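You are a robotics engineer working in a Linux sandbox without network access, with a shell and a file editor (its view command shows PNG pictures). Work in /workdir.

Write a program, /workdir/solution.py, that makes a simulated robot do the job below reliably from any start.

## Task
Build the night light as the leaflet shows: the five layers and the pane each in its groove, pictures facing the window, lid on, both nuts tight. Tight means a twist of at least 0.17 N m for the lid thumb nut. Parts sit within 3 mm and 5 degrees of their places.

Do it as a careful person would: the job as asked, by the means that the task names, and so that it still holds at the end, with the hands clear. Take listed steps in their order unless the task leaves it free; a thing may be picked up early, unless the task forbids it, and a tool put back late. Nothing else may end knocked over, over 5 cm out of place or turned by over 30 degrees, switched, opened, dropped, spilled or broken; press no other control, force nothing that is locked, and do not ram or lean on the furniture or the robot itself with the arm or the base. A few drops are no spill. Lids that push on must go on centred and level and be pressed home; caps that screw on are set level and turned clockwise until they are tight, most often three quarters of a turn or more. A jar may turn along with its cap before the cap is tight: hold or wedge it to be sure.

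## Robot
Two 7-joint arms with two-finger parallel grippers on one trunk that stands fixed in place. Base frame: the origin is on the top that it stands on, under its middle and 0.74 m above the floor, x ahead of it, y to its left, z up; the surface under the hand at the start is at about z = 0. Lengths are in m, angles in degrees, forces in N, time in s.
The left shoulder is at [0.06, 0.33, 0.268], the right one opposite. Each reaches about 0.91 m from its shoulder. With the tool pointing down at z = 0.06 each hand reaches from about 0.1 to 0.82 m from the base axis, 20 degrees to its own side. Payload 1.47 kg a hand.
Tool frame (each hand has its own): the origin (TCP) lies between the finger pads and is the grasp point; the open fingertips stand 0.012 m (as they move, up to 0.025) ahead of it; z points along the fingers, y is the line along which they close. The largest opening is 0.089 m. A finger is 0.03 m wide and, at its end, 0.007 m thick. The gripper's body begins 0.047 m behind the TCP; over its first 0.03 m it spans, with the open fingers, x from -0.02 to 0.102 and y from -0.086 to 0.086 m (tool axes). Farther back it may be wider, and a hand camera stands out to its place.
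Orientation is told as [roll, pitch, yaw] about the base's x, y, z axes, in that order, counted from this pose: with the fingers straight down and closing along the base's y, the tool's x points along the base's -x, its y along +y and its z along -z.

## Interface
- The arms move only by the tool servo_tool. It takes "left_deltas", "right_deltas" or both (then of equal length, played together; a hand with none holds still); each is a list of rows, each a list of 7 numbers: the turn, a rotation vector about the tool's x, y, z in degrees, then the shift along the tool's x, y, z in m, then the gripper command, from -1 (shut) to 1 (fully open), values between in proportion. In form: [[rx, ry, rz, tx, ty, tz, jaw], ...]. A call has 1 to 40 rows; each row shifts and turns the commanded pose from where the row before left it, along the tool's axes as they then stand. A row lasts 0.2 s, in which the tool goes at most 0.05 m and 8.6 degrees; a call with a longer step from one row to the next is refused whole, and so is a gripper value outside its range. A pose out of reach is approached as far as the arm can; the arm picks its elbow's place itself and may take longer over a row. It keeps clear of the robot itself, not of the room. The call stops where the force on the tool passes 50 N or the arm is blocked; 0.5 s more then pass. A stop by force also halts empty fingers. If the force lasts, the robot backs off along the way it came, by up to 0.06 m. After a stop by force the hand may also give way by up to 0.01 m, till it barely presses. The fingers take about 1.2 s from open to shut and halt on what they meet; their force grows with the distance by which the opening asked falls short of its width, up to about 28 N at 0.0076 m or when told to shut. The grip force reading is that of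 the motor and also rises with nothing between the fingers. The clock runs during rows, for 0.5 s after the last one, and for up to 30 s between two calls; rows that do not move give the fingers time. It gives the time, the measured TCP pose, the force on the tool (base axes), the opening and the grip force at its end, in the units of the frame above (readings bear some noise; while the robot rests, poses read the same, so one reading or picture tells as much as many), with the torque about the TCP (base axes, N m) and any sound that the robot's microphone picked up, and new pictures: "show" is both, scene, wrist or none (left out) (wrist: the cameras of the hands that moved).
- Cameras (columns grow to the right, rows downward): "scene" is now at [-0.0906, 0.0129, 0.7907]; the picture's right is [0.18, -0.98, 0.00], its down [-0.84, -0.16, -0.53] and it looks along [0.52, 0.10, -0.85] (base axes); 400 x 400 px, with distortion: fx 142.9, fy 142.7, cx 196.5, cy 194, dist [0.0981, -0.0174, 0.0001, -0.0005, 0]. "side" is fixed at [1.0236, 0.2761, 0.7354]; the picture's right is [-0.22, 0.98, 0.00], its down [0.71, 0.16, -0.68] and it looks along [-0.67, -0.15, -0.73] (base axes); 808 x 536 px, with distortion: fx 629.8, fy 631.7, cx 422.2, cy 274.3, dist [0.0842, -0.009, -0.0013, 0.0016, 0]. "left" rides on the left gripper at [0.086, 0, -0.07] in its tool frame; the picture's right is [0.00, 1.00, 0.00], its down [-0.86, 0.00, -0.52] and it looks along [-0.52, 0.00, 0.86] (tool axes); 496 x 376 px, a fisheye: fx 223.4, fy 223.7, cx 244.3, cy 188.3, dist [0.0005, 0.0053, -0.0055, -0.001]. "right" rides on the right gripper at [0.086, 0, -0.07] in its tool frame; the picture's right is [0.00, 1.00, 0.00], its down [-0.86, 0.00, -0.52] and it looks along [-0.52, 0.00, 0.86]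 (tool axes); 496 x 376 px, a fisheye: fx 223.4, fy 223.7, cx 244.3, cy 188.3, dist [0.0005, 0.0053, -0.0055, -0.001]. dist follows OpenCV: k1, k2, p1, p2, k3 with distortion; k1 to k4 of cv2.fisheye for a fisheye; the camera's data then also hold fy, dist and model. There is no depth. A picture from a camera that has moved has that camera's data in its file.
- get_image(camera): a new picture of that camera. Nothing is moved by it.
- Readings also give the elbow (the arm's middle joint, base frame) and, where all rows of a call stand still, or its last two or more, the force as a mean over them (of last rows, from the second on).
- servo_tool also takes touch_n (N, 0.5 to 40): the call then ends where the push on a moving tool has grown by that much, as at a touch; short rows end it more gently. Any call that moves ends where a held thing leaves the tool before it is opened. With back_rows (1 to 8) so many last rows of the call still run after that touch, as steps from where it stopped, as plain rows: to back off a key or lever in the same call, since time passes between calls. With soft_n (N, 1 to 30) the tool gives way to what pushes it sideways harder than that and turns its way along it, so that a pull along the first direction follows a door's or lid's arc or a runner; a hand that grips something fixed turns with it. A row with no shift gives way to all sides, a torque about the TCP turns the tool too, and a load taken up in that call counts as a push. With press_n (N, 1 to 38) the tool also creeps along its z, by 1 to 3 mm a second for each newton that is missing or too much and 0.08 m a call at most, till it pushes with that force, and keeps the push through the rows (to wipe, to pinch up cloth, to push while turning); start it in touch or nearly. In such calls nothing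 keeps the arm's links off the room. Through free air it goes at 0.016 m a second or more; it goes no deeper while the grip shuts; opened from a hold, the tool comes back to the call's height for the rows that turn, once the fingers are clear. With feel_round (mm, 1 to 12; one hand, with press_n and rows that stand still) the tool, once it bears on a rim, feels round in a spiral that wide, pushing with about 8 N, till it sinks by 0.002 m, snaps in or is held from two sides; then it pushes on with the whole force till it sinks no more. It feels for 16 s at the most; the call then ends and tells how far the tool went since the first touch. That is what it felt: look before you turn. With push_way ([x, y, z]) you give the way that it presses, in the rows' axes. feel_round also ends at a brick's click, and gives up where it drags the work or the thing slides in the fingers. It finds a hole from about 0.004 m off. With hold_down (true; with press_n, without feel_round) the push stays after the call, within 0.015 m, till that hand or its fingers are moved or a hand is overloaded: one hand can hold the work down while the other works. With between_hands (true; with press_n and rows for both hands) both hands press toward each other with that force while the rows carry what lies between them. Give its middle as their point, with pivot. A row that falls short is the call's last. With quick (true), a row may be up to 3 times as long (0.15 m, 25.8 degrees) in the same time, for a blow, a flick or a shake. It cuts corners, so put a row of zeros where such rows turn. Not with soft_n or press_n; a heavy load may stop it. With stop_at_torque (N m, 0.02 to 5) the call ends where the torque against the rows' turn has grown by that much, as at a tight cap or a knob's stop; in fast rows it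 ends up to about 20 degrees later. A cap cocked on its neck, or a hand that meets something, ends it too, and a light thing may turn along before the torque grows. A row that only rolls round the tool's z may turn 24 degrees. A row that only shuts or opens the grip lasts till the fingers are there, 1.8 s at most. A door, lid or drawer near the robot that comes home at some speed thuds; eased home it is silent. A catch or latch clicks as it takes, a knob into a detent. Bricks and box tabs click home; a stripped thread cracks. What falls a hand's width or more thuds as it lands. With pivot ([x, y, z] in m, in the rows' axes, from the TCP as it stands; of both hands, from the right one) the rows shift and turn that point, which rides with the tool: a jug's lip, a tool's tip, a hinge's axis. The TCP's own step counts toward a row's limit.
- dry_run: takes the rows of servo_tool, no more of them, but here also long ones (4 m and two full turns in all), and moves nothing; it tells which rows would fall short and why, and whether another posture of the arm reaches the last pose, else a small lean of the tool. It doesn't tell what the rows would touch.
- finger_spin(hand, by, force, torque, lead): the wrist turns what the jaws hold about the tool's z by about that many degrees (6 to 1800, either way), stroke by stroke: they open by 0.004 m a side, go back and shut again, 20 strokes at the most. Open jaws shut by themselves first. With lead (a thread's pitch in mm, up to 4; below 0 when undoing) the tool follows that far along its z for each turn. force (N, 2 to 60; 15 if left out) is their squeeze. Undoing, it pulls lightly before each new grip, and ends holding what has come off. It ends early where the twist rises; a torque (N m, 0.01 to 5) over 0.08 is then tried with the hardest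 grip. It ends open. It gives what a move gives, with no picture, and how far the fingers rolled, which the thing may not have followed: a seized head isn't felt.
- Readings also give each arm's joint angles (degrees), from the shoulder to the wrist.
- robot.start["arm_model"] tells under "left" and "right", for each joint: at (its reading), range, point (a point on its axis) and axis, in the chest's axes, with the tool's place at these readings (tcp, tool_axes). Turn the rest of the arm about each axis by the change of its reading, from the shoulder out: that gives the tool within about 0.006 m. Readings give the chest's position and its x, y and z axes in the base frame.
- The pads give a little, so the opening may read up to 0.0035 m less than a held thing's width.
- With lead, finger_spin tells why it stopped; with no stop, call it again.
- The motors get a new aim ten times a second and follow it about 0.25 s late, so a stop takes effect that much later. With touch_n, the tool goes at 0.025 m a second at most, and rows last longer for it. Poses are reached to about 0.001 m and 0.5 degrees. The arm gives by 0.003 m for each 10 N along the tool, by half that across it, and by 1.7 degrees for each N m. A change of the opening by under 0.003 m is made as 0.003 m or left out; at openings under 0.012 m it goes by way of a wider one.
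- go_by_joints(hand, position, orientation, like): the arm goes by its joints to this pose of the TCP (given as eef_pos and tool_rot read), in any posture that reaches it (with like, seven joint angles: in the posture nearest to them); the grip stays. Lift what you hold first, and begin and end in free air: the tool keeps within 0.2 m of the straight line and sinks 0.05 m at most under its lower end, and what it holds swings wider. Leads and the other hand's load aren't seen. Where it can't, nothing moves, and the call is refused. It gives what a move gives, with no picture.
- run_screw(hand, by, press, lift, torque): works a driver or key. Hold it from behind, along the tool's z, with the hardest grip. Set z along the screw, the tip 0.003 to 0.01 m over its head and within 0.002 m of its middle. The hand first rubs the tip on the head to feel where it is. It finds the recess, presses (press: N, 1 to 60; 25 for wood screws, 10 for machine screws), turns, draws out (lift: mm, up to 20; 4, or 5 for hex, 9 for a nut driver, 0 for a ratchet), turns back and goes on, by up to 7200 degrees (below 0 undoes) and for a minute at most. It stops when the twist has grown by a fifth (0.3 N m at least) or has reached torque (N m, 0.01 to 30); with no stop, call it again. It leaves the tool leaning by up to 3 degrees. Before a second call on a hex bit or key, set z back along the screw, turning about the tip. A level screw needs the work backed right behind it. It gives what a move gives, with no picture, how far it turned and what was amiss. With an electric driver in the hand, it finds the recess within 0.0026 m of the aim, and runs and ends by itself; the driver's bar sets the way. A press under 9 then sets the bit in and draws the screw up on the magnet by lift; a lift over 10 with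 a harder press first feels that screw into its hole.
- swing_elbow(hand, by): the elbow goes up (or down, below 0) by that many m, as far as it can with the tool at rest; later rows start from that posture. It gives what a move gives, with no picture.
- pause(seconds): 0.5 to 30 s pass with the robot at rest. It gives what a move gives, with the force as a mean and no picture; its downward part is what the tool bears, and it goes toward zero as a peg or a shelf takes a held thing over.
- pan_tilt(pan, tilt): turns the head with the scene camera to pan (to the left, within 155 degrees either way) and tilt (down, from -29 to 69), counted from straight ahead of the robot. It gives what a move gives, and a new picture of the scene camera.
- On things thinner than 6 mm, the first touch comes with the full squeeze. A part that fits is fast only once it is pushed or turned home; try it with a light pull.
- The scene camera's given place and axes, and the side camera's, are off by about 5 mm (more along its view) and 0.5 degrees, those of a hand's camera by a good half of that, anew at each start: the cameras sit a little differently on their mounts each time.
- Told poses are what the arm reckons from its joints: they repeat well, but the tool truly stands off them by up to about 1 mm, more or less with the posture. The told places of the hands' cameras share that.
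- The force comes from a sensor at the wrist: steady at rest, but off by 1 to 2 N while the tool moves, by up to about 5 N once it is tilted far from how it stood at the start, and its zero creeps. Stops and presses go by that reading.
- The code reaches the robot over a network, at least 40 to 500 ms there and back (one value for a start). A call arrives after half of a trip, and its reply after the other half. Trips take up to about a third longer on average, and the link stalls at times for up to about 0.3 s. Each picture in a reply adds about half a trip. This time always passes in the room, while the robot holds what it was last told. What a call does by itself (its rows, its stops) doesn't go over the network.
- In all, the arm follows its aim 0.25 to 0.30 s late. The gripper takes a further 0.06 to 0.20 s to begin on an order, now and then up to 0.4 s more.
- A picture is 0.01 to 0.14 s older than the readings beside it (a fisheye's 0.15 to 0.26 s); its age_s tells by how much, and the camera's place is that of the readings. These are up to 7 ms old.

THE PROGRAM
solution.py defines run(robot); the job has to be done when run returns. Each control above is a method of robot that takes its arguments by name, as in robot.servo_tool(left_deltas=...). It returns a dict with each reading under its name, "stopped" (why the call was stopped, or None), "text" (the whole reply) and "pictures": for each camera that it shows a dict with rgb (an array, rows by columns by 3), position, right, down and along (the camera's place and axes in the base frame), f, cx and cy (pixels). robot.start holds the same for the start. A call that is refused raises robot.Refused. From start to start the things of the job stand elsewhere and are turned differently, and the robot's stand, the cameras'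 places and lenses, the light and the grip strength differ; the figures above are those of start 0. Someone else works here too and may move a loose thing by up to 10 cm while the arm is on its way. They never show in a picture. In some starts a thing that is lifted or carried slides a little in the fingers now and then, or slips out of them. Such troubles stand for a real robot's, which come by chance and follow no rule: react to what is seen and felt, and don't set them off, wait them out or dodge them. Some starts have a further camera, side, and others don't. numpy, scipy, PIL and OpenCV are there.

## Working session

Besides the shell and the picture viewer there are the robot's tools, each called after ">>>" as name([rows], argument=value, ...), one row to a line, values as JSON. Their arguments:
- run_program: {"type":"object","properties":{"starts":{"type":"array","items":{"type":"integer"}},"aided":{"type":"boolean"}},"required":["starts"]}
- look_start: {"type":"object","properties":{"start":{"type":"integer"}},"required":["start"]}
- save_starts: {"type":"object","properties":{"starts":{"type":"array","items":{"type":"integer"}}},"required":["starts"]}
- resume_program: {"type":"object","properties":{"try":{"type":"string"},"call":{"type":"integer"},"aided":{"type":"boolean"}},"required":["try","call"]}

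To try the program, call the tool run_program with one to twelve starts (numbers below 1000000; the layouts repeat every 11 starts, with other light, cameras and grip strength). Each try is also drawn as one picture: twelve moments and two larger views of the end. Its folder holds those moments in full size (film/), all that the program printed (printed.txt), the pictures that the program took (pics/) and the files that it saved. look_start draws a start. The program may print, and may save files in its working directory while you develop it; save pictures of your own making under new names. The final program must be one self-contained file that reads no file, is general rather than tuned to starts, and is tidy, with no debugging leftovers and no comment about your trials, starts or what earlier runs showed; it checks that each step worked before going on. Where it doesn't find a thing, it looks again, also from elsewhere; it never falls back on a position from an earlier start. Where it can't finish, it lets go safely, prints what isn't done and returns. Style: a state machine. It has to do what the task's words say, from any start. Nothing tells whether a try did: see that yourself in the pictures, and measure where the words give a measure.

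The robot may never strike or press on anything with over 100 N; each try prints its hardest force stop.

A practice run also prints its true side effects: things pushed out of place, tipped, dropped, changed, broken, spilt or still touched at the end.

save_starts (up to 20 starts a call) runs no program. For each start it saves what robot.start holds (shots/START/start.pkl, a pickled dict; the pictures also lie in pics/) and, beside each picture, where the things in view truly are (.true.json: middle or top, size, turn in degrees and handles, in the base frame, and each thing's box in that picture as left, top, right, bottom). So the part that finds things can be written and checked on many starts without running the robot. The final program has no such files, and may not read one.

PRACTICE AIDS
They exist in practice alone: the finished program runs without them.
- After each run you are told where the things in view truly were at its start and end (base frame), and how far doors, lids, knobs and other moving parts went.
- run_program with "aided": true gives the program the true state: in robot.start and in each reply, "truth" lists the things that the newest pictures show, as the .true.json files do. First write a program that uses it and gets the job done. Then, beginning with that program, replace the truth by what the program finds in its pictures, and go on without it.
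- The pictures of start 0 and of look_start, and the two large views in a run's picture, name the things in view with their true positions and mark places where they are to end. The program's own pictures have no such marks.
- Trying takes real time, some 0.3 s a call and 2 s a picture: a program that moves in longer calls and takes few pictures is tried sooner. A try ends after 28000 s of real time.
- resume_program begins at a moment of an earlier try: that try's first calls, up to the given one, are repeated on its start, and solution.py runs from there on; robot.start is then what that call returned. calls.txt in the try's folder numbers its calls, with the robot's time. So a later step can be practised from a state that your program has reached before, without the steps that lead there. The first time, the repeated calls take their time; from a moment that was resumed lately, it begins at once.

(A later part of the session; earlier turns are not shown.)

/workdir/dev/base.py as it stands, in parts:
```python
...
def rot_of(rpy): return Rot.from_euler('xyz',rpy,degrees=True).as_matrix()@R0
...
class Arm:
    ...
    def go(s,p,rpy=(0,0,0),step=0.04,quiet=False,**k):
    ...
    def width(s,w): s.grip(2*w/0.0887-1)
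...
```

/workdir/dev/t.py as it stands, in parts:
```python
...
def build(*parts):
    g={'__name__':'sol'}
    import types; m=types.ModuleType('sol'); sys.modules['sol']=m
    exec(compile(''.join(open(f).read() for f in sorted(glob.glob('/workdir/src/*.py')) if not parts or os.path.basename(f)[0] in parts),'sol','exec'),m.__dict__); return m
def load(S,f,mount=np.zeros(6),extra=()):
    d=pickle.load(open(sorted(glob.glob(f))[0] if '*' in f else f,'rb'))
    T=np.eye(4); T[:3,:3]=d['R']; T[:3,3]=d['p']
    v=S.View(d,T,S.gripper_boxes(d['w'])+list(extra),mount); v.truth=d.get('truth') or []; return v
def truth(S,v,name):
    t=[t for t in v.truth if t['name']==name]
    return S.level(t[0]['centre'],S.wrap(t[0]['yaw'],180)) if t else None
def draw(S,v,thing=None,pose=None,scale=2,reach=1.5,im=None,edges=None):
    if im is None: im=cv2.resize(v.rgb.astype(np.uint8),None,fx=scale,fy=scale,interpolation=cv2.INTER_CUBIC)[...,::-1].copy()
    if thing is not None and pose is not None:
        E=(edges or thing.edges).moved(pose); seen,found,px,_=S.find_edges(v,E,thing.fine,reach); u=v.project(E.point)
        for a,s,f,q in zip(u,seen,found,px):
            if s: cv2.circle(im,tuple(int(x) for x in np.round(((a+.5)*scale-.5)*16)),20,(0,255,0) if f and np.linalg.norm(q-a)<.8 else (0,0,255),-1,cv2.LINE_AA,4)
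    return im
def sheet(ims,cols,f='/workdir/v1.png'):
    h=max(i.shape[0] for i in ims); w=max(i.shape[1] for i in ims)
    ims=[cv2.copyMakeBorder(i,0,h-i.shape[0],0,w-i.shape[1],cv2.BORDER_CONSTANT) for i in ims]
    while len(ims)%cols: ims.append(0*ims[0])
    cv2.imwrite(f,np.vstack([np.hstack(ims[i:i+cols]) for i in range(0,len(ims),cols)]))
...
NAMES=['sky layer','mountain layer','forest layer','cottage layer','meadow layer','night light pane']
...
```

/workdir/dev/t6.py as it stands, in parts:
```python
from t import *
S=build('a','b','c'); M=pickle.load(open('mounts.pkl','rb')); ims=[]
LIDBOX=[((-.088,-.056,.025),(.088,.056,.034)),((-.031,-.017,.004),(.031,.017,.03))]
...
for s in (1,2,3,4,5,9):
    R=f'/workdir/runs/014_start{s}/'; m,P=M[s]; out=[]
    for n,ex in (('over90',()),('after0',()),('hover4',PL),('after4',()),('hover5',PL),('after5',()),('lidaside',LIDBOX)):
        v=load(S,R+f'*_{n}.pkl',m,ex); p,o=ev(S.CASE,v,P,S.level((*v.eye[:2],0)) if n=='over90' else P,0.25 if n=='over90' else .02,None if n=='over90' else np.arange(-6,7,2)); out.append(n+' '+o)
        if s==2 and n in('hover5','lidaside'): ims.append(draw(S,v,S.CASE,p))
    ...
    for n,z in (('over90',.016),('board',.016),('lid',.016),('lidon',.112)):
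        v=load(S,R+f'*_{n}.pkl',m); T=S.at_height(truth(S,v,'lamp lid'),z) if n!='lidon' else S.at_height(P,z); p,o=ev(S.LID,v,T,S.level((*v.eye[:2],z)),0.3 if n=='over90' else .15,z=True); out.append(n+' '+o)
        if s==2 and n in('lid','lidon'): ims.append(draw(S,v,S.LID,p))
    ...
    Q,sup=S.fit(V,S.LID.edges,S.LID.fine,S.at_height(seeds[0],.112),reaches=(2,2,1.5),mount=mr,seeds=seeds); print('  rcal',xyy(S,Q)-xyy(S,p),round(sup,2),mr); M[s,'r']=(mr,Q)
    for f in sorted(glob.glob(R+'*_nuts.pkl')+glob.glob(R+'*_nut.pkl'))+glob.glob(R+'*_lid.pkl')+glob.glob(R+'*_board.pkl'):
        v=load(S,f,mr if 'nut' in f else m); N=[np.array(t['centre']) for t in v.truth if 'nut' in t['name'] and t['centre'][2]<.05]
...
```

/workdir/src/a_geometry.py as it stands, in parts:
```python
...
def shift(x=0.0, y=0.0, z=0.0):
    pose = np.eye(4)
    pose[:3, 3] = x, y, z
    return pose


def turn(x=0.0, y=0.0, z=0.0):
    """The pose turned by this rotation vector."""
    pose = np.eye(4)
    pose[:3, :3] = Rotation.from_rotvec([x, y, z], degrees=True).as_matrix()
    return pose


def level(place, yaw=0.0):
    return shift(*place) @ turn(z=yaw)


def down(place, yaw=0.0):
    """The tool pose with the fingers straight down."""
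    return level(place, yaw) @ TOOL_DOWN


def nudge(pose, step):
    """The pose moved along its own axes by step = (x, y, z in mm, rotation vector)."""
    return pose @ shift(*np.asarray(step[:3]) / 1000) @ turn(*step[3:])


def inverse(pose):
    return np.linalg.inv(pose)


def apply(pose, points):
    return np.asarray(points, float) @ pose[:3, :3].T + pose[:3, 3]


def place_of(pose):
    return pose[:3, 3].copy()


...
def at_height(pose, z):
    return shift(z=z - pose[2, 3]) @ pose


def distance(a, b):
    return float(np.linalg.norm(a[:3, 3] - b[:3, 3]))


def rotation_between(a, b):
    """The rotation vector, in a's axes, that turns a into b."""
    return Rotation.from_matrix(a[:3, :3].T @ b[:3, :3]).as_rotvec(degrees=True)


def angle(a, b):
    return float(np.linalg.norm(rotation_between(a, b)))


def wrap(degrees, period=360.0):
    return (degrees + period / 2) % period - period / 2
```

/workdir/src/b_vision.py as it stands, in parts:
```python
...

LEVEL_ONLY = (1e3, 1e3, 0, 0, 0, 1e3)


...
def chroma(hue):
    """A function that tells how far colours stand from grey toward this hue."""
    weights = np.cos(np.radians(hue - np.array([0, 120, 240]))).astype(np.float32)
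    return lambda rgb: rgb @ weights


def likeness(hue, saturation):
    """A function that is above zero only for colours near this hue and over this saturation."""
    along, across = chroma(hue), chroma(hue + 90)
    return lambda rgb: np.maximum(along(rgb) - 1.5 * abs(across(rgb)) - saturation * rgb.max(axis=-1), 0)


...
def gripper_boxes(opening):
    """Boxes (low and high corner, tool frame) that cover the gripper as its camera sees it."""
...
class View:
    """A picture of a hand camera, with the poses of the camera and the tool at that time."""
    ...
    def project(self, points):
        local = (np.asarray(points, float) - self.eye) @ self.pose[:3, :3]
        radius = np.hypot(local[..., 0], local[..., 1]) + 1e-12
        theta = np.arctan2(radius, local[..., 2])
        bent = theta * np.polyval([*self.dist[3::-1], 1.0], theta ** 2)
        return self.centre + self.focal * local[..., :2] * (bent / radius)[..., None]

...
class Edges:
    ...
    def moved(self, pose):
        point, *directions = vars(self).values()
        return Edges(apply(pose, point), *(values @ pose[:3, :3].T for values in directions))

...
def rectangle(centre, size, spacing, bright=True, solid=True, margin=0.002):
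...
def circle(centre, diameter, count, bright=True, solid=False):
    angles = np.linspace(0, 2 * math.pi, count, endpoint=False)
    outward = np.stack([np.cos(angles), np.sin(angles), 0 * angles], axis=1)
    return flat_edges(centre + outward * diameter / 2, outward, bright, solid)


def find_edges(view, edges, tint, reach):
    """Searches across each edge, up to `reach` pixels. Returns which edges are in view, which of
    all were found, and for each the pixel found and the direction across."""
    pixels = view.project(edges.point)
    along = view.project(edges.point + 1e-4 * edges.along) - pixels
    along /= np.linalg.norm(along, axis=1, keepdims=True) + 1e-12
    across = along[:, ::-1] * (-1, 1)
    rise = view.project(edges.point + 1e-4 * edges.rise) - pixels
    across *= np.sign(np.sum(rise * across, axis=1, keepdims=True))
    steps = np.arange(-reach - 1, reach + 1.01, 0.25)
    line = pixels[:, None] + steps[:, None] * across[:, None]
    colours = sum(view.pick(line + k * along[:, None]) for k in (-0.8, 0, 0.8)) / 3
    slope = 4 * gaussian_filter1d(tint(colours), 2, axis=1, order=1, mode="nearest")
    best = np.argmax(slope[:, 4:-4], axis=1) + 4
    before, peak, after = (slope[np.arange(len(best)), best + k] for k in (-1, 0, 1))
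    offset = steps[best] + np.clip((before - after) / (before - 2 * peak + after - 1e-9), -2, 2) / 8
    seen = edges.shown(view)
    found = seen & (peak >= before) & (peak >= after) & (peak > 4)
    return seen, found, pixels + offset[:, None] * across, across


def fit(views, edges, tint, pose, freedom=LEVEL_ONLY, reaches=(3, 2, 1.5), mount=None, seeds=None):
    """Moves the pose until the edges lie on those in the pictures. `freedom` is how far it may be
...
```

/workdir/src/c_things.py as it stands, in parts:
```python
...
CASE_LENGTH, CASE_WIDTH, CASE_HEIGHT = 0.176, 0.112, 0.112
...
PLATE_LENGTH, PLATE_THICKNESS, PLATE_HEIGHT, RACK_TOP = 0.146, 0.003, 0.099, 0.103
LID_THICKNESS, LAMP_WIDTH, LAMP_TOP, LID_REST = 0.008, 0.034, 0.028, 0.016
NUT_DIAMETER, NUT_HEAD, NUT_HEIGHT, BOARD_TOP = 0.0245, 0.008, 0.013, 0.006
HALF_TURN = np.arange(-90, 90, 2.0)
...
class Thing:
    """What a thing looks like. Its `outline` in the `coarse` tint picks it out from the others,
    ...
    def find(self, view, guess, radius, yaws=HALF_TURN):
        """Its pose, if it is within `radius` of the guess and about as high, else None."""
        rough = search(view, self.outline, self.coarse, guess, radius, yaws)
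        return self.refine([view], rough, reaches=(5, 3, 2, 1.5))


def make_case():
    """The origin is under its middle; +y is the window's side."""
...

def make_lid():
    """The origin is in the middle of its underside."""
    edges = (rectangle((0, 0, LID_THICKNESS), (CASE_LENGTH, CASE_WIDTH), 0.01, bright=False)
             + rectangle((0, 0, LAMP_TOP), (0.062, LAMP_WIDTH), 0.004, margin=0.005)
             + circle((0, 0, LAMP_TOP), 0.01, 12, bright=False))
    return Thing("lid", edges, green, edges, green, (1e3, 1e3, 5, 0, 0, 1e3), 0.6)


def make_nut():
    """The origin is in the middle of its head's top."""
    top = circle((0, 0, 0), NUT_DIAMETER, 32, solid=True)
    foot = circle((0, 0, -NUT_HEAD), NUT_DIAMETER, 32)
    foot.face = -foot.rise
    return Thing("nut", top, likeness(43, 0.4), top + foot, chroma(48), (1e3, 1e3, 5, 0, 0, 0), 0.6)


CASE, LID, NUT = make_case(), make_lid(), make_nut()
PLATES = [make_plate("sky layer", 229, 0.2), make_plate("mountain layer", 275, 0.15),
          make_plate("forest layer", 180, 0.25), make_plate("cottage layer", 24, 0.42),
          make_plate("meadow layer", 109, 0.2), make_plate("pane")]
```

View /workdir/v1.png

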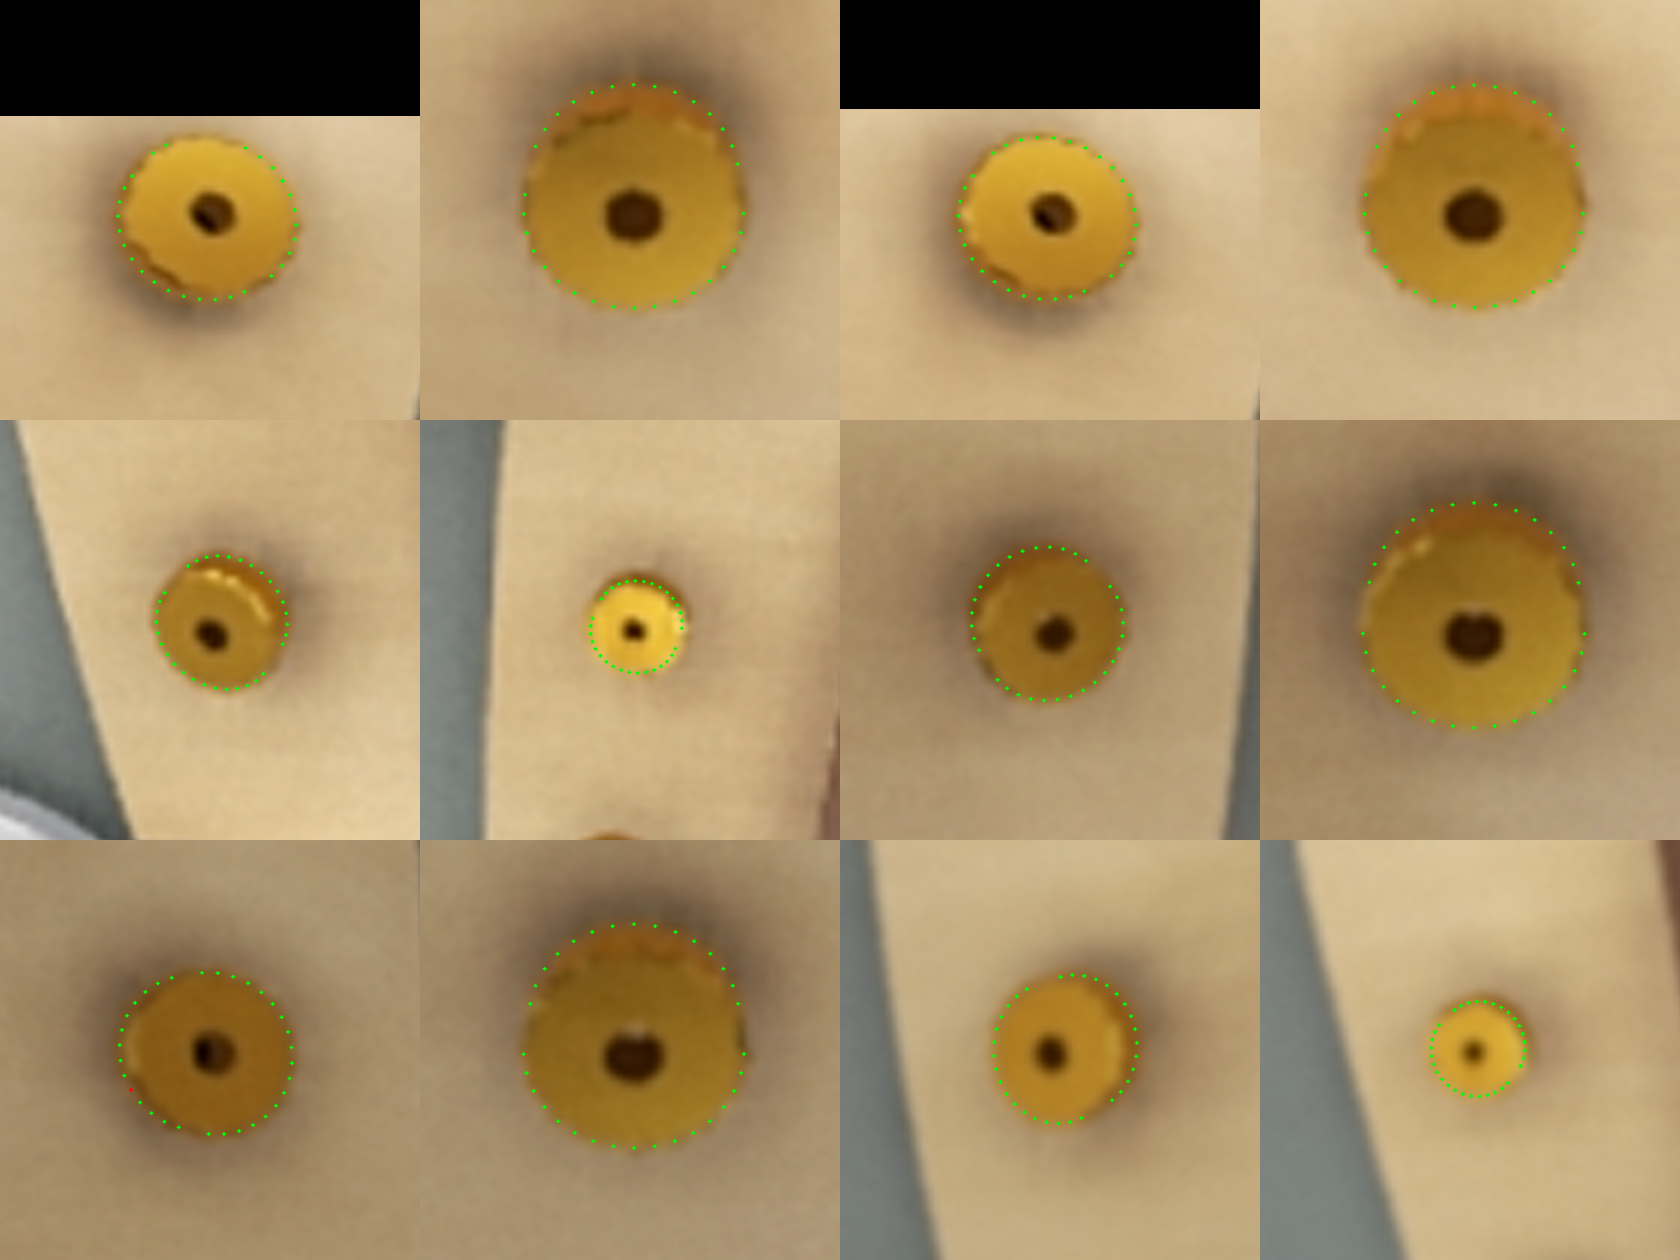

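```bash
cd /workdir/dev; cat > t7.py <<'E'
from t import *
from scipy.optimize import least_squares
S=build('a','b','c'); M=pickle.load(open('mounts.pkl','rb'))
def bundle(make,p0,tint,sets,free):
    p=np.array(p0,float); n=len(p); st=np.zeros((len(sets),6)); idx=np.nonzero(free)[0]
    for reach in (3,2,1.5,1.5):
        F=[[S.find_edges(v,make(*p/1000).moved(S.nudge(T,s)),tint,reach) for v in V] for (V,T),s in zip(sets,st)]
        def res(x):
            E=make(*x[:n]/1000); o=[]
            for i,((V,T),f) in enumerate(zip(sets,F)):
                s=np.zeros(6); s[idx]=x[n+i*len(idx):n+(i+1)*len(idx)]; P=S.apply(S.nudge(T,s),E.point)
                for v,(_,fo,px,ac) in zip(V,f): o.append(((v.project(P)-px)*ac).sum(1)[fo])
            return np.concatenate(o)
        r=least_squares(res,np.r_[p,st[:,idx].ravel()],loss='cauchy',f_scale=.4); p=r.x[:n]; st[:,idx]=r.x[n:].reshape(-1,len(idx))
    print(p,'rms',np.median(abs(r.fun))*1.5,len(r.fun)); return st
def scaled(E,c,f): E.point=(E.point-c)*f; return E
def rect(z,L,W,L0,W0,sp,**k):
    E=S.rectangle((0,0,0),(L0,W0),sp,**k); E.point=E.point*(L/L0,W/W0,1)+(0,0,z); return E
def lid(z1,L,W,z2,l,w,z3,d): return rect(z1,L,W,.176,.112,.01,bright=False)+rect(z2,l,w,.062,.034,.004,margin=.005)+S.circle((0,0,z3),d,12,bright=False)
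sets=[]; nuts=[]
for s in (1,2,3,4,5,9):
    R=f'/workdir/runs/014_start{s}/'; m,P=M[s]; V=[load(S,R+f'*_{n}.pkl',m) for n in('over90','board','lid')]
    sets.append((V,S.LID.find(V[2],S.at_height(truth(S,V[2],'lamp lid'),.016),.01,[-2,0,2]))); sets[-1][1][2,3]=.016
    mr=M[s,'r'][0]
    for f,g in zip(sorted(glob.glob(R+'*_nuts.pkl')),sorted(glob.glob(R+'*_nut.pkl'))):
        V=[load(S,f,mr),load(S,g,mr)]; N=min((np.array(t['centre']) for t in V[1].truth if 'nut' in t['name']),key=lambda n:np.linalg.norm(n[:2]-V[1].tool[:2,3]+(.02,0)))
        nuts.append((V,S.level((*N[:2],.019))))
bundle(lid,[8,176,112,26,62,34,28,10],S.green,sets,(1,1,0,0,0,1))
def nut(D,h,d):
    foot=S.circle((0,0,-h),D,32); foot.face=-foot.rise
    return S.circle((0,0,0),D,32,solid=True)+foot+S.circle((0,0,0),d,12,bright=False)
st=bundle(nut,[24,8,6],S.chroma(48),nuts,(1,1,1,0,0,0)); print(st[:,:3].T)
E
time python t7.py
```

```text
[  7.37 176.43 111.79  27.65  59.59  33.84  27.65   9.47] rms 0.38170600400949384 1536
[23.41  9.19  5.7 ] rms 0.32112760814560143 1031
[[ 0.81 -0.1   1.01  0.54  0.61 -0.05 -0.15 -0.99  0.15 -0.09 -0.47 -0.95]
 [ 0.13 -0.57  0.22 -0.04 -0.11 -0.23  0.09  0.23 -0.12 -0.56  0.36 -0.49]
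 [-0.85  0.96  0.84  0.7   1.35  1.61  0.9   2.19  0.84  1.2   1.2   0.79]]
real	0m3.672s
user	0m6.218s
sys	0m0.159s
```

```bash
cd /workdir; cat > dev/e14.py <<'E'
def probe(a,p,rpy):
    rows=a.rows(np.array(p,float),rot_of(rpy),step=0.3,ang=60)
    r=a.r.dry_run(**{a.h+'_deltas':rows}); return r
def run(robot):
    a=Arm(robot); b=Arm(robot,'right')
    print(robot.start['arm_model']['left'].keys() if isinstance(robot.start['arm_model']['left'],dict) else '', [j.get('range') for j in robot.start['arm_model']['left']['joints']] if 'joints' in robot.start['arm_model']['left'] else robot.start['arm_model']['left'])
    b.go([0.42,-0.33,0.42],quiet=True); a.last=b.last
    for yaw in (0,90,180):
        a.go([0.42,0.15,0.3],(0,0,yaw),quiet=True); print('left',yaw,a.last['left_joint angles'])
    a.go([0.3,0.15,0.22],(0,0,180),quiet=True); print(a.last['left_joint angles'])
    r=probe(a,[0.15,0.22,0.03],(0,0,180)); print({k:v for k,v in r.items() if k!='pictures'})
    r=probe(a,[0.3,0.22,0.03],(0,0,180)); print({k:v for k,v in r.items() if k!='pictures'})
    ok=lambda r:'short' not in r['text'] or 'no row' in r['text'].lower()
    good=r['text']
    def table(a,yaw):
        print(a.h,yaw,'rows y; cols x=.1,.15,.2,.25,.3 ; z=.03,.08,.13,.19')
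        for y in (0.06,0.12,0.18,0.24,0.30,0.36):
            print('  %.2f'%y,' '.join(''.join('#' if probe(a,[x,y,z],(0,0,yaw))['text'][:25]==good[:25] else '.' for z in (0.03,0.08,0.13,0.19)) for x in (0.1,0.15,0.2,0.25,0.3)))
    table(a,180)
    a.go([0.5,0.42,0.33],(0,0,180),quiet=True); b.last=a.last
    b.go([0.42,0.05,0.40],quiet=True)
    for yaw in (0,-90,-179):
        b.go([0.33,0.15,0.22],(0,0,yaw),quiet=True); print(b.last['right_joint angles']); table(b,yaw)
E
cat dev/base.py dev/e14.py > solution.py
```

```text
(no output)
```

>>> run_program(starts=[0])

```text
start 0: the program ran to its end; ended at 59 s after 492 calls; force stops 0; side effects: none; picture: runs/016_start0/film.png
truly, at the start (base frame, m): night light case middle [0.457, 0.146, 0.066], turned 177.0 degrees; sky layer middle [0.67, 0.134, 0.054], turned -180.0 degrees; mountain layer middle [0.67, 0.02, 0.054], turned -180.0 degrees; forest layer middle [0.67, 0.21, 0.054], turned -180.0 degrees; cottage layer middle [0.67, 0.058, 0.054], turned -180.0 degrees; meadow layer middle [0.67, 0.172, 0.054], turned -180.0 degrees; night light pane middle [0.67, 0.096, 0.054], turned -180.0 degrees; lamp lid middle [0.184, 0.079, 0.03], turned 168.0 degrees; lid thumb nut middle [0.246, 0.178, 0.013], turned 78.0 degrees; lid thumb nut middle [0.168, 0.195, 0.013], turned 78.0 degrees; night light leaflet middle [0.458, -0.155, 0.133], turned 172.0 degrees; lamp lid board middle [0.193, 0.123, 0.008], turned 168.0 degrees
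truly, at the end (base frame, m): night light case middle [0.457, 0.146, 0.066], turned 177.0 degrees; sky layer middle [0.67, 0.134, 0.054], turned -180.0 degrees; mountain layer middle [0.67, 0.02, 0.054], turned -180.0 degrees; forest layer middle [0.67, 0.21, 0.054], turned -180.0 degrees; cottage layer middle [0.67, 0.058, 0.054], turned -180.0 degrees; meadow layer middle [0.67, 0.172, 0.054], turned -180.0 degrees; night light pane middle [0.67, 0.096, 0.054], turned -180.0 degrees; lamp lid middle [0.184, 0.079, 0.03], turned 168.0 degrees; lid thumb nut middle [0.246, 0.178, 0.013], turned 78.0 degrees; lid thumb nut middle [0.168, 0.195, 0.013], turned 78.0 degrees; lamp lid board middle [0.193, 0.123, 0.008], turned 168.0 degrees; night light leaflet middle [0.458, -0.155, 0.133], turned 172.0 degrees; layer rack middle [0.67, 0.115, 0.008], turned -180.0 degrees
0.32, -140.84], 'range': [[-175.0, 175.0], [-116.0, 118.0], [-175.0, 175.0], [-3.0, 181.0], [-175.0, 175.0], [-95.0, 178.0], [-175.0, 175.0]], 'point': [[0.06, 0.33, 0.0], [0.06, 0.33, 0.0], [-0.0303, 0.4675, 0.2425], [0.0076, 0.4438, 0.27], [0.2826, 0.2398, 0.3482], [0.2826, 0.2398, 0.3482], [0.3415, 0.1917, 0.2512]], 'axis': [[0.0, 0.0, -1.0], [0.8361, 0.5487, 0.0], [0.308, -0.4694, -0.8275], [0.6199, 0.7588, -0.1997], [-0.7753, 0.6316, -0.0064], [0.6316, 0.7753, -0.0003], [-0.0004, 0.0007, 1.0]], 'slides': [False, False, False, False, False, False, False], 'tcp': [0.3416, 0.1916, 0.1014], 'tool_axes': [[-1.0, 0.0002, -0.0004], [0.0002, 1.0, -0.0007], [0.0004, -0.0007, -1.0]]}
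left 0 [58.6, -16.6, -28.1, 119.9, -8.0, 75.1, -146.3]
left 90 [45.1, -15.4, -16.3, 120.4, -4.3, 74.5, -59.3]
left 180 [36.1, -15.1, -8.5, 120.6, -2.1, 74.2, 28.5]
[39.3, -33.9, -2.1, 148.9, -1.2, 64.8, 37.9]
{'stopped': None, 'text': 'left hand would fall short: row 1 (row 1: joint 2, 4 at its end (1 is at the shoulder); short by 0.038 m and 0.0 degrees; another posture of the arm reaches the last pose)', 'left hand would fall short': 'row 1 (row 1: joint 2, 4 at its end (1 is at the shoulder); short by 0.038 m and 0.0 degrees; another posture of the arm reaches the last pose)'}
{'stopped': None, 'text': 'every row is in reach', 'every row is in reach': ''}
left 180 rows y; cols x=.1,.15,.2,.25,.3 ; z=.03,.08,.13,.19
  0.06 #### #### #### #### ####
  0.12 #### #### #### #### ####
  0.18 .### .### #### #### ####
  0.24 .... ..## .### #### ####
  0.30 .... .... ..## #### ####
  0.36 .... .... ..## #### ####
[43.6, 16.5, 19.6, 98.4, -6.0, 66.2, -115.2]
right 0 rows y; cols x=.1,.15,.2,.25,.3 ; z=.03,.08,.13,.19
  0.06 #### #### #### #### ####
  0.12 #### #### #### #### ####
  0.18 ###. #### #### #### ####
  0.24 .... .#.. #### #### ####
  0.30 .... .... .... #### ####
  0.36 .... .... .... ###. ....
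[51.0, 16.1, 11.0, 98.2, -3.3, 66.2, -27.2]
right -90 rows y; cols x=.1,.15,.2,.25,.3 ; z=.03,.08,.13,.19
  0.06 #### #### #### #### ####
  0.12 #### #### #### #### ####
  0.18 .... #### #### #### ####
  0.24 .... ###. #### #### ####
  0.30 .... .... .... #### ####
  0.36 .... .... .... ###. ....
[61.4, 15.7, -0.9, 98.3, 0.5, 65.9, 59.5]
right -179 rows y; cols x=.1,.15,.2,.25,.3 ; z=.03,.08,.13,.19
  0.06 #### #### #### #### ####
  0.12 #### #### #### #### ####
  0.18 ###. #### #### #### ####
  0.24 .... .### #### #### ####
  0.30 .... .... #### #### ####
  0.36 .... .... #### ###. ....
```

```bash
cd /workdir; python - <<'E'
s=open('src/c_things.py').read()
a=s.index('def make_lid'); b=s.index('PLATES = [')
s=s[:a]+'''def make_lid():
    """The origin is in the middle of its underside."""
    edges = (rectangle((0, 0, LID_THICKNESS), (CASE_LENGTH, CASE_WIDTH), 0.01, bright=False)
             + rectangle((0, 0, LAMP_TOP), (LAMP_LENGTH, LAMP_WIDTH), 0.004, margin=0.005)
             + circle((0, 0, LAMP_TOP), 0.0095, 12, bright=False))
    return Thing("lid", edges, green, edges, green, (1e3, 1e3, 5, 0, 0, 1e3), 0.6)


def make_stud():
    """The origin is in the middle of its tip."""
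    edges = cylinder(-0.002, -0.012, 0.0058, 16)
    return Thing("stud", edges[:16], BRASS, edges, chroma(48), SHIFT_ONLY, 0.6)


def make_nut():
    """The origin is in the middle of its head's top."""
    head = cylinder(0, -NUT_HEAD, 0.0235, 32)
    return Thing("nut", head[:32], BRASS, head + NUT_HOLE, chroma(48), SHIFT_ONLY, 0.6)


BRASS = likeness(43, 0.4)
NUT_HOLE = circle((0, 0, 0), 0.0058, 16, bright=False)
CASE, LID, STUD, NUT = make_case(), make_lid(), make_stud(), make_nut()
'''+s[b:]
s=s.replace('LID_THICKNESS, LAMP_WIDTH, LAMP_TOP, LID_REST = 0.008, 0.034, 0.028, 0.016','LID_THICKNESS, LID_REST = 0.008, 0.016\nLAMP_LENGTH, LAMP_WIDTH, LAMP_TOP = 0.060, 0.034, 0.028').replace('0.0245, 0.008, 0.013, 0.006','0.0245, 0.009, 0.013, 0.006')
open('src/c_things.py','w').write(s)
s=open('src/b_vision.py').read()
s=s.replace('LEVEL_ONLY = (1e3, 1e3, 0, 0, 0, 1e3)\n','SHIFT_ONLY, LEVEL_ONLY = (1e3, 1e3, 0, 0, 0, 0), (1e3, 1e3, 0, 0, 0, 1e3)\n')
s=s.replace('def find_edges(','''def cylinder(top, bottom, diameter, count):
    """The silhouette of an upright cylinder between two heights, seen from above."""
    foot = circle((0, 0, bottom), diameter, count)
    foot.face = -foot.rise
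    return circle((0, 0, top), diameter, count, solid=True) + foot


def find_edges(''')
open('src/b_vision.py','w').write(s)
E
cat > src/d_arm.py <<'E'


# ----------------------------------------------------------------------------------------- arms

FULL_OPENING, CAMERA_OFFSET = 0.0887, 0.086
FAST, GENTLE, SLOW = 0.04, 0.01, 0.003  # m in a row
ROW_TURN, MOST_ROWS = 7.5, 40
CLEAR_HEIGHT = 0.18
SHOULDER_ROOM = 0.2
LEFT_SHOULDER = np.array([0.06, 0.33])


class Trouble(Exception):
    """A step didn't work."""


class Slipped(Trouble):
    """What the hand held has left the fingers."""


def overhead(place, yaw, height, beyond=0.0):
    """The tool pose at this height whose camera is above the place, or so far beyond it."""
    return down((*place[:2], height), yaw) @ shift(beyond - CAMERA_OFFSET)


def aloft(pose, height):
    """The pose at this height, moved out from the left shoulder if it is too near it."""
    away = pose[:2, 3] - LEFT_SHOULDER
    push = away * max(SHOULDER_ROOM / np.linalg.norm(away) - 1, 0)
    return shift(*push) @ at_height(pose, height)


class Arm:
    """One arm with its gripper and camera. `pose` is measured, `aim` is what was last commanded."""

    def __init__(self, robot, side):
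        self.robot, self.side = robot, side
        self.sign = 1 if side == "left" else -1
        self.middle_yaw = 140 if side == "left" else -120  # the wrist turns half round each way
        self.mount = None
        self.opening = FULL_OPENING
        self.load = None  # a box round what it holds, in the tool's frame
        self.read(robot.start)
        self.aim = self.pose

    def read(self, reply):
        self.pose = shift(*reply[self.side + "_eef_pos"])
        self.pose[:3, :3] = Rotation.from_euler("xyz", reply[self.side + "_tool_rot"], True).as_matrix()
        self.pose = self.pose @ TOOL_DOWN
        self.width = reply[self.side + "_grip_width"]
        self.torque = np.array(reply[self.side + "_torque"])
        self.stopped = reply.get("stopped")

    @property
    def height(self):
        return self.pose[2, 3]

    def row(self, *step):
        return [*map(float, step or [0] * 6), float(np.clip(2 * self.opening / FULL_OPENING - 1, -1, 1))]

    def coordinates(self, pose):
        """Place, yaw, roll and pitch, with the yaw counted so that the wrist passes no stop."""
        yaw, *tilt = Rotation.from_matrix((pose @ TOOL_DOWN)[:3, :3]).as_euler("ZXY", degrees=True)
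        return np.r_[place_of(pose), self.middle_yaw + wrap(yaw - self.middle_yaw), tilt]

    def between(self, start, goal, fraction):
        values = (1 - fraction) * self.coordinates(start) + fraction * self.coordinates(goal)
        pose = shift(*values[:3])
        pose[:3, :3] = Rotation.from_euler("ZXY", values[3:], degrees=True).as_matrix()
        return pose @ TOOL_DOWN

    def rows(self, start, goal, step, turn_step=ROW_TURN):
        change = self.coordinates(goal) - self.coordinates(start)
        count = math.ceil(max(np.linalg.norm(change[:3]) / step, np.linalg.norm(change[3:]) / turn_step, 1))
        poses = [self.between(start, goal, k / count) for k in range(count + 1)]
        return [self.row(*rotation_between(a, b), *place_of(inverse(a) @ b))
                for a, b in zip(poses, poses[1:])]

    def reaches(self, *goals):
        poses = [self.aim, *goals]
        rows = [row for a, b in zip(poses, poses[1:]) for row in self.rows(a, b, 0.1, 30)]
        return "fall short" not in self.robot.dry_run(**{self.side + "_deltas": rows})["text"]

    def play(self, rows, **options):
        for first in range(0, len(rows), MOST_ROWS):
            part = rows[first:first + MOST_ROWS]
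            self.read(self.robot.servo_tool(**{self.side + "_deltas": part}, **options))
            for row in part:
                self.aim = self.aim @ shift(*row[3:6]) @ turn(*row[:3])
            if self.stopped:
                self.aim = self.pose
                break
        if self.load is not None and (self.width < 0.001 or "left the tool" in (self.stopped or "")):
            self.load = None
            raise Slipped("it slipped out of the fingers")

    def move(self, goal, step=FAST):
        self.play(self.rows(self.aim, goal, step))
        if self.stopped or distance(self.pose, goal) > 0.005 or angle(self.pose, goal) > 3:
            self.aim = self.pose
            raise Trouble(f"the {self.side} hand didn't get where it should")

    def travel(self, goal, height=CLEAR_HEIGHT, step=FAST):
        """Goes up to this height at least, across, and down to the goal."""
        if self.aim[2, 3] < height - 0.002:
            self.move(aloft(self.aim, height), step)
        across = aloft(goal, max(height, self.aim[2, 3], goal[2, 3]))
        self.move(across, step)
        if distance(across, goal) > 1e-4:
            self.move(goal, step)

    def feel_toward(self, goal, touch, step=SLOW):
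        """Goes toward the goal until it is there or has twice felt a touch at the same place.
        Tells whether it got there."""
        touched_at = None
        while True:
            self.play(self.rows(self.aim, goal, step), touch_n=touch)
            if not self.stopped:
                return distance(self.pose, goal) < 0.004
            if touched_at is not None and distance(touched_at, goal) - distance(self.pose, goal) < 0.001:
                return False
            touched_at = self.pose

    def settle(self, goal, points, tolerance=0.0004):
        """Corrects the pose until these points, in the tool's frame, are above their goals.
        Between corrections a small shake frees the joints."""
        shake = []
        for _ in range(8):
            self.play(shake + self.rows(self.aim, goal, GENTLE) + [self.row()] * 2)
            self.aim = self.between(self.aim, self.pose, 0.6)
            if np.abs(apply(self.pose, points) - apply(goal, points))[:, :2].max() < tolerance:
                return
            shake = [self.row(0.5, 0.5, 0.5, 0, 0, -0.002), self.row(-0.5, -0.5, -0.5, 0, 0, 0.002)]

    def open(self, opening):
        self.opening, self.load = opening, None
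        self.play([self.row()])

    def grasp(self, width, load):
        """Shuts the fingers and makes sure that they hold something of this width."""
        opening = self.opening
        self.open(0.0)
        if not max(width - 0.004, 0.0012) < self.width < width + 0.002:
            self.open(opening)
            raise Trouble("the fingers didn't get hold of it")
        self.load = load

    def spin(self, degrees, torque, lead):
        """Turns what is between the fingers. Tells whether the twist rose to this torque."""
        self.read(self.robot.finger_spin(hand=self.side, by=degrees, force=15, torque=torque, lead=lead))
        self.aim, self.opening = self.pose, self.width
        return "twist" in (self.stopped or "")

    def look(self):
        self.play([self.row()] * 2)
        picture = self.robot.get_image(camera=self.side)["pictures"][self.side]
        blockers = gripper_boxes(self.width) + ([] if self.load is None else [self.load])
        return View(picture, self.pose, blockers, np.zeros(6) if self.mount is None else self.mount)
E
cd dev; cat > t8.py <<'E'
from t import *
import copy
S=build('a','b','c'); M=pickle.load(open('mounts.pkl','rb')); ims=[]
for s in (1,2,3,4,5,9):
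    R=f'/workdir/runs/014_start{s}/'; m,P=M[s]; mr,Q=M[s,'r']; out=[]
    for k,th in enumerate(S.PLATES):
        f=glob.glob(R+f'*hover{k}.pkl')
        if not f: continue
        v=load(S,f[0],m); G=S.shift(0,0,.007)@S.TOOL_DOWN; T=truth(S,v,NAMES[k])@S.shift(0,0,.0495)
        p,sup=S.fit([v],th.edges,th.fine,v.tool@G,(5,1,3,.5,.3,.5),(5,3,2,1.5)); g=S.inverse(v.tool@G)@p
        tb=S.apply(S.inverse(v.tool@G),S.apply(T,[0,0,-.099])); 
        out.append('%s r%s %.2f tr%s'%(np.round(S.apply(g,[0,0,-.099])*1000+[0,0,99],1),np.round(S.rotation_between(np.eye(4),g),1),sup,np.round(tb*1000+[0,0,99],1)))
        if s==2 and k in (0,3,5): ims.append(draw(S,v,th,p,3)[150:1000,600:900])
    print(s,'\n  '.join(out))
    for n in ('lidaside','lidhover'):
        v=load(S,R+f'*{n}.pkl',m); G=S.shift(0,0,.033)@S.TOOL_DOWN
        p,sup=S.fit([v],S.LID.edges,S.green,v.tool@G,(5,1,5,.5,1,.5),(6,3,2,1.5)); g=S.inverse(v.tool@G)@p
        print('   ',n,g[:3,3]*1000,S.rotation_between(np.eye(4),g),round(sup,2),'true',S.apply(S.inverse(v.tool@G),truth(S,v,'lamp lid')[:3,3]-[0,0,.014])*1000)
        if s==2 and n=='lidaside': ims.append(draw(S,v,S.LID,p,3)[150:1000,300:1200])
sheet(ims,4)
E
python t8.py
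```

```text
1 [-1.  -0.2  8.7] r[-0.2 -0.1  0.1] 0.96 tr[ 0.1 -0.3 -0.1]
  [-0.4 -0.2  8.5] r[-0.2 -0.6  0. ] 0.96 tr[ 0.9  0.3 -0.2]
  [ 0.7 -0.3 -0.3] r[-0.5 -0.3  0.1] 1.00 tr[ 1.4 -0.1 -0.2]
  [-0.4 -0.5  0.3] r[-0.5  0.  -0.1] 1.00 tr[ 0.5  0.  -0.2]
  [-1.4 -0.4  7.4] r[-0.2 -0.4  0.1] 0.96 tr[-0.8 -0.3 -0.2]
  [-0.1 -0.1 12.3] r[ 0.   0.  -0.1] 0.85 tr[ 0.1  0.3 -0.3]
    lidaside [ 0.11  0.2  -0.44] [-0.22 -0.28 -0.13] 0.78 true [ 0.46  0.45 -0.3 ]
    lidhover [ 0.15  0.09 -0.2 ] [-0.18 -0.32  0.01] 0.84 true [ 0.65 -0.55  0.  ]
2 [-0.6  0.4 -0.3] r[-0.  -0.1  0.5] 1.00 tr[-0.3  0.7 -1. ]
  [-1.4  0.5  0. ] r[ 0.  -0.   0.6] 1.00 tr[-0.3  0.2 -0.6]
  [-0.8 -0.3 -1. ] r[-0.2 -0.3  0.5] 1.00 tr[-0.1  0.6 -0.8]
  [-1.7 -0.6 -0.5] r[-0.4 -0.2  0.6] 0.96 tr[-0.5 -0.  -0.9]
  [-1.7 -0.1 -0.2] r[-0.1 -0.1  0.7] 1.00 tr[-0.7  0.6 -0.7]
  [-0.   0.3  0.2] r[ 0.  -0.   0.4] 0.83 tr[-0.7  0.1 -0.8]
    lidaside [-1.68  0.54 -3.45] [-0.16 -0.1   0.58] 0.8 true [-1.51  0.16 -1.5 ]
    lidhover [-1.18  0.58 -3.78] [-0.14  0.02  0.66] 0.79 true [-0.5   0.64 -1.8 ]
3 [-0.2 -0.4 -0.2] r[-0.4  0.  -0.2] 1.00 tr[-0.1  0.5 -0.5]
  [-1.4 -0.2  0.4] r[-0.2  0.1 -0.2] 1.00 tr[-0.4  1.2 -1.7]
  [ 0.3 -0.2 -0.5] r[-0.3 -0.  -0.2] 1.00 tr[ 0.4  0.1 -0.1]
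  [-1.2 -0.  -0.5] r[-0.2 -0.  -0.3] 1.00 tr[-0.2  1.1  0.1]
  [-0.9 -0.4  0.1] r[-0.2  0.  -0.2] 1.00 tr[ 0.  -0.1  0.7]
  [-0.  -0.1  0. ] r[-0.  -0.  -0.3] 0.83 tr[ 0.3  0.8 -0.2]
    lidaside [-0.82  0.48 -1.76] [ 0.08  0.08 -0.46] 0.8 true [-0.93  0.54 -0.61]
    lidhover [-0.31  0.32 -2.53] [-0.18 -0.12 -0.33] 0.73 true [-0.13  0.32 -0.8 ]
4 [0.3 0.3 6.4] r[-0.1 -0.3  0.2] 0.96 tr[ 1.  -0.3  0.5]
  [-0.2  0.4  7.1] r[-0.1 -0.4  0.1] 0.96 tr[ 0.3 -0.3  0.4]
  [ 0.2 -0.1  4.1] r[-0.2 -0.4  0.2] 1.00 tr[ 0.4  0.1 -0.3]
  [-0.5  0.1  4. ] r[-0.2 -0.2  0.1] 1.00 tr[ 0.3 -0.4 -0.1]
  [-24.5   0.3   9.9] r[-0.   0.   0.2] 0.60 tr[-0.8 -0.5 -3. ]
    lidaside [-0.35  0.55 -0.43] [-0.22  0.13 -0.  ] 0.73 true [-0.44 -0.5   0.1 ]
    lidhover [-0.66  0.59 -0.57] [-0.31 -0.47  0.31] 0.81 true [-1.03 -0.17  0.09]
5 [-0.5 -0.2 -0.6] r[-0.1 -0.1  0.2] 1.00 tr[-1.  -0.1  0.4]
  [-1.3  0.2 -0.5] r[-0.1 -0.   0.3] 1.00 tr[-0.9 -0.3  0.5]
  [ 0.1  0.3 -0.9] r[ 0.  -0.2  0.4] 1.00 tr[ 0.1 -0.1  0.3]
  [-0. -0.  0.] r[-0.   0.   0.1] 0.83 tr[-0.2  0.5 -0.2]
    lidaside [-1.25  0.52 -0.02] [-0.44 -0.79  0.41] 0.77 true [-0.58  0.37  0.1 ]
    lidhover [-0.9   0.46 -0.32] [-0.22 -0.63  0.31] 0.8 true [-0.39  0.25  0.5 ]
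9 [-0.3 -0.5  0.3] r[ 0.1  0.  -0.5] 1.00 tr[0.5 0.6 1.9]
  [-0.3 -0.4  0.2] r[ 0.1 -0.  -0.3] 1.00 tr[-0.3  0.3  0.5]
  [-1.5  0.   7.5] r[-0.  -0.7 -0.4] 0.98 tr[-0.7 -0.4  0. ]
  [-1.9 -0.5  8.5] r[-0.2 -0.4 -0.5] 0.96 tr[-0.9 -0.1 -1. ]
  [-0.8  0.1  0. ] r[ 0.3 -0.  -0.3] 1.00 tr[0.3 0.1 0. ]
  [-0.1 -0.7  0.2] r[-0.  -0.  -0.4] 0.83 tr[-0.3  0.4  0.2]
    lidaside [-0.35 -0.03  0.82] [ 0.53  0.33 -0.68] 0.76 true [-0.25  0.49 -0.2 ]
    lidhover [-0.55  0.02  0.36] [ 0.11 -0.47 -0.3 ] 0.81 true [-0.46  0.58 -0.7 ]
```

View /workdir/v1.png

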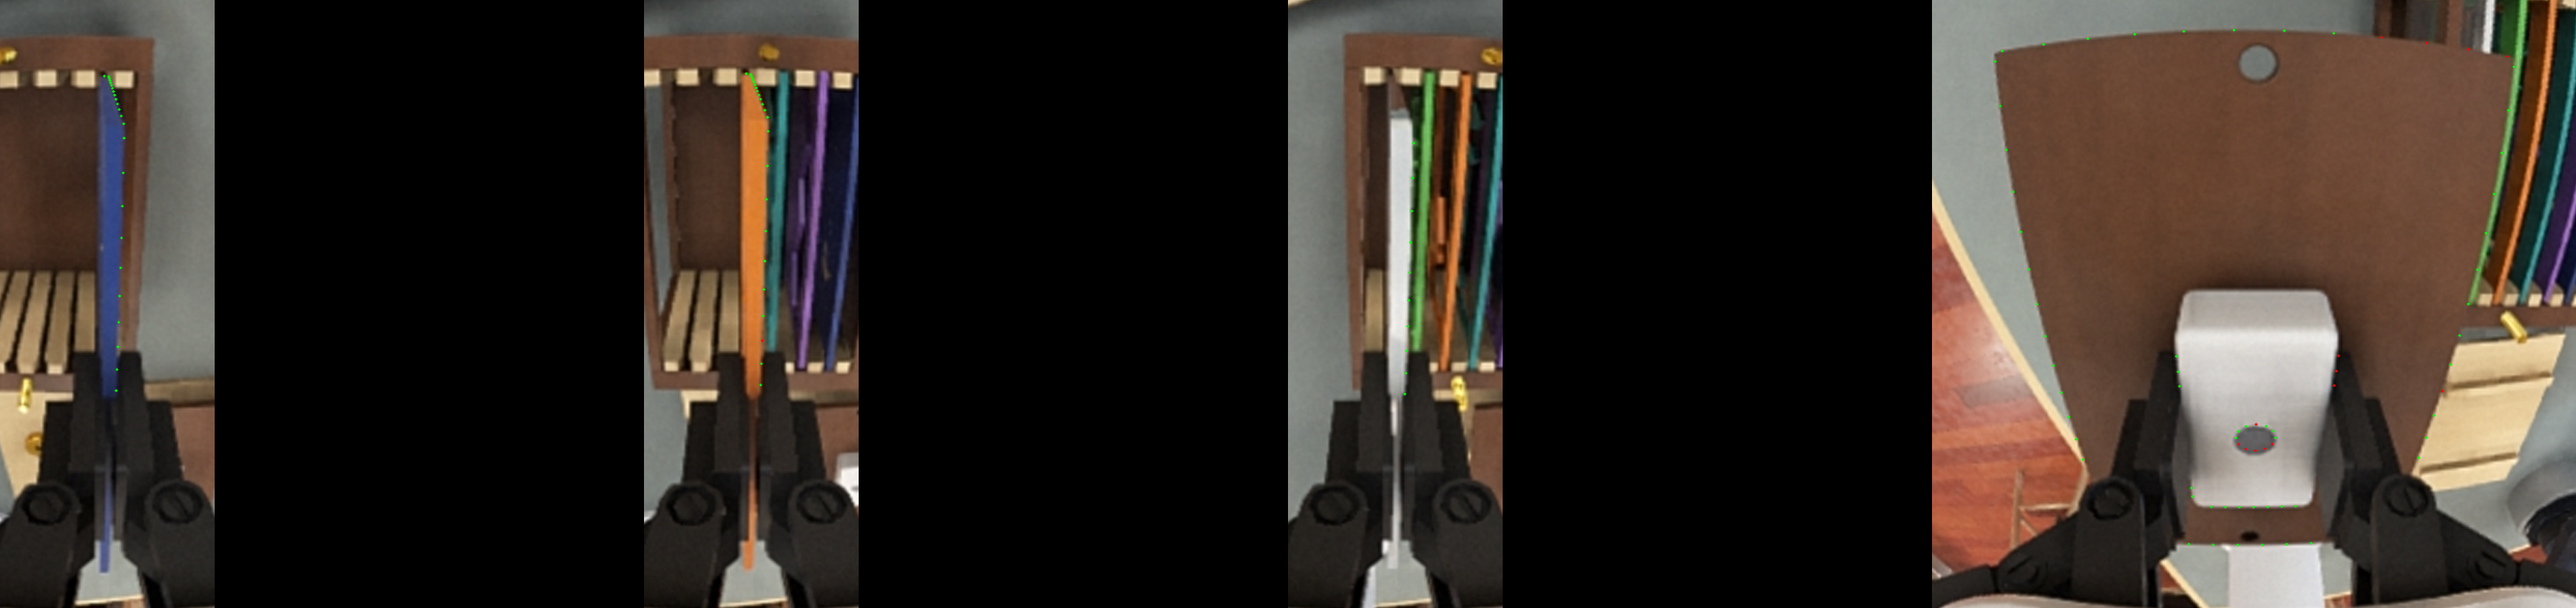

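```bash
cd /workdir/dev; cat >> t7.py <<'E'
sets=[]
for s in (1,2,3,4,5,9):
    R=f'/workdir/runs/014_start{s}/'; m,P=M[s]
    v=load(S,R+'*lidhover.pkl',m); G=S.shift(0,0,.033)@S.TOOL_DOWN
    sets.append(([v],S.fit([v],S.LID.edges,S.green,v.tool@G,(5,1,5,.5,1,.5),(6,3,2,1.5))[0]))
    V=[load(S,R+f'*_{n}.pkl',m) for n in('board','lid')]
    sets.append((V,S.LID.find(V[1],S.at_height(truth(S,V[1],'lamp lid'),.016),.01,[-2,0,2])))
st=bundle(lambda z2,l,w,z3,d:lid(.008,.176,.112,z2,l,w,z3,d),[27,60,34,28,10],S.green,sets,(1,1,1,0,0,1)); print([round(1000*T[2,3]+s[2],1) for (V,T),s in zip(sets,st)][1::2])
E
python t7.py | tail -2; grep -h "grip \[" ../runs/014_start*/printed.txt | awk '{print $(NF-1)}' | sort | uniq -c | tr '\n' ';'
```

```text
[28.01 60.29 33.75 28.9   9.87] rms 0.3008332766072655 1498
[np.float64(15.2), np.float64(13.6), np.float64(14.8), np.float64(15.4), np.float64(16.0), np.float64(16.8)]
      6 0.0026;     24 0.0027;      6 0.0029;     11 0.0079;     16 0.008;      6 0.0081;      1 0.0239;      4 0.0244;      2 0.0245;      3 0.0248;      2 0.0249;      1 0.0339;      5 0.034;      5 0.0504;      1 0.0505;
```

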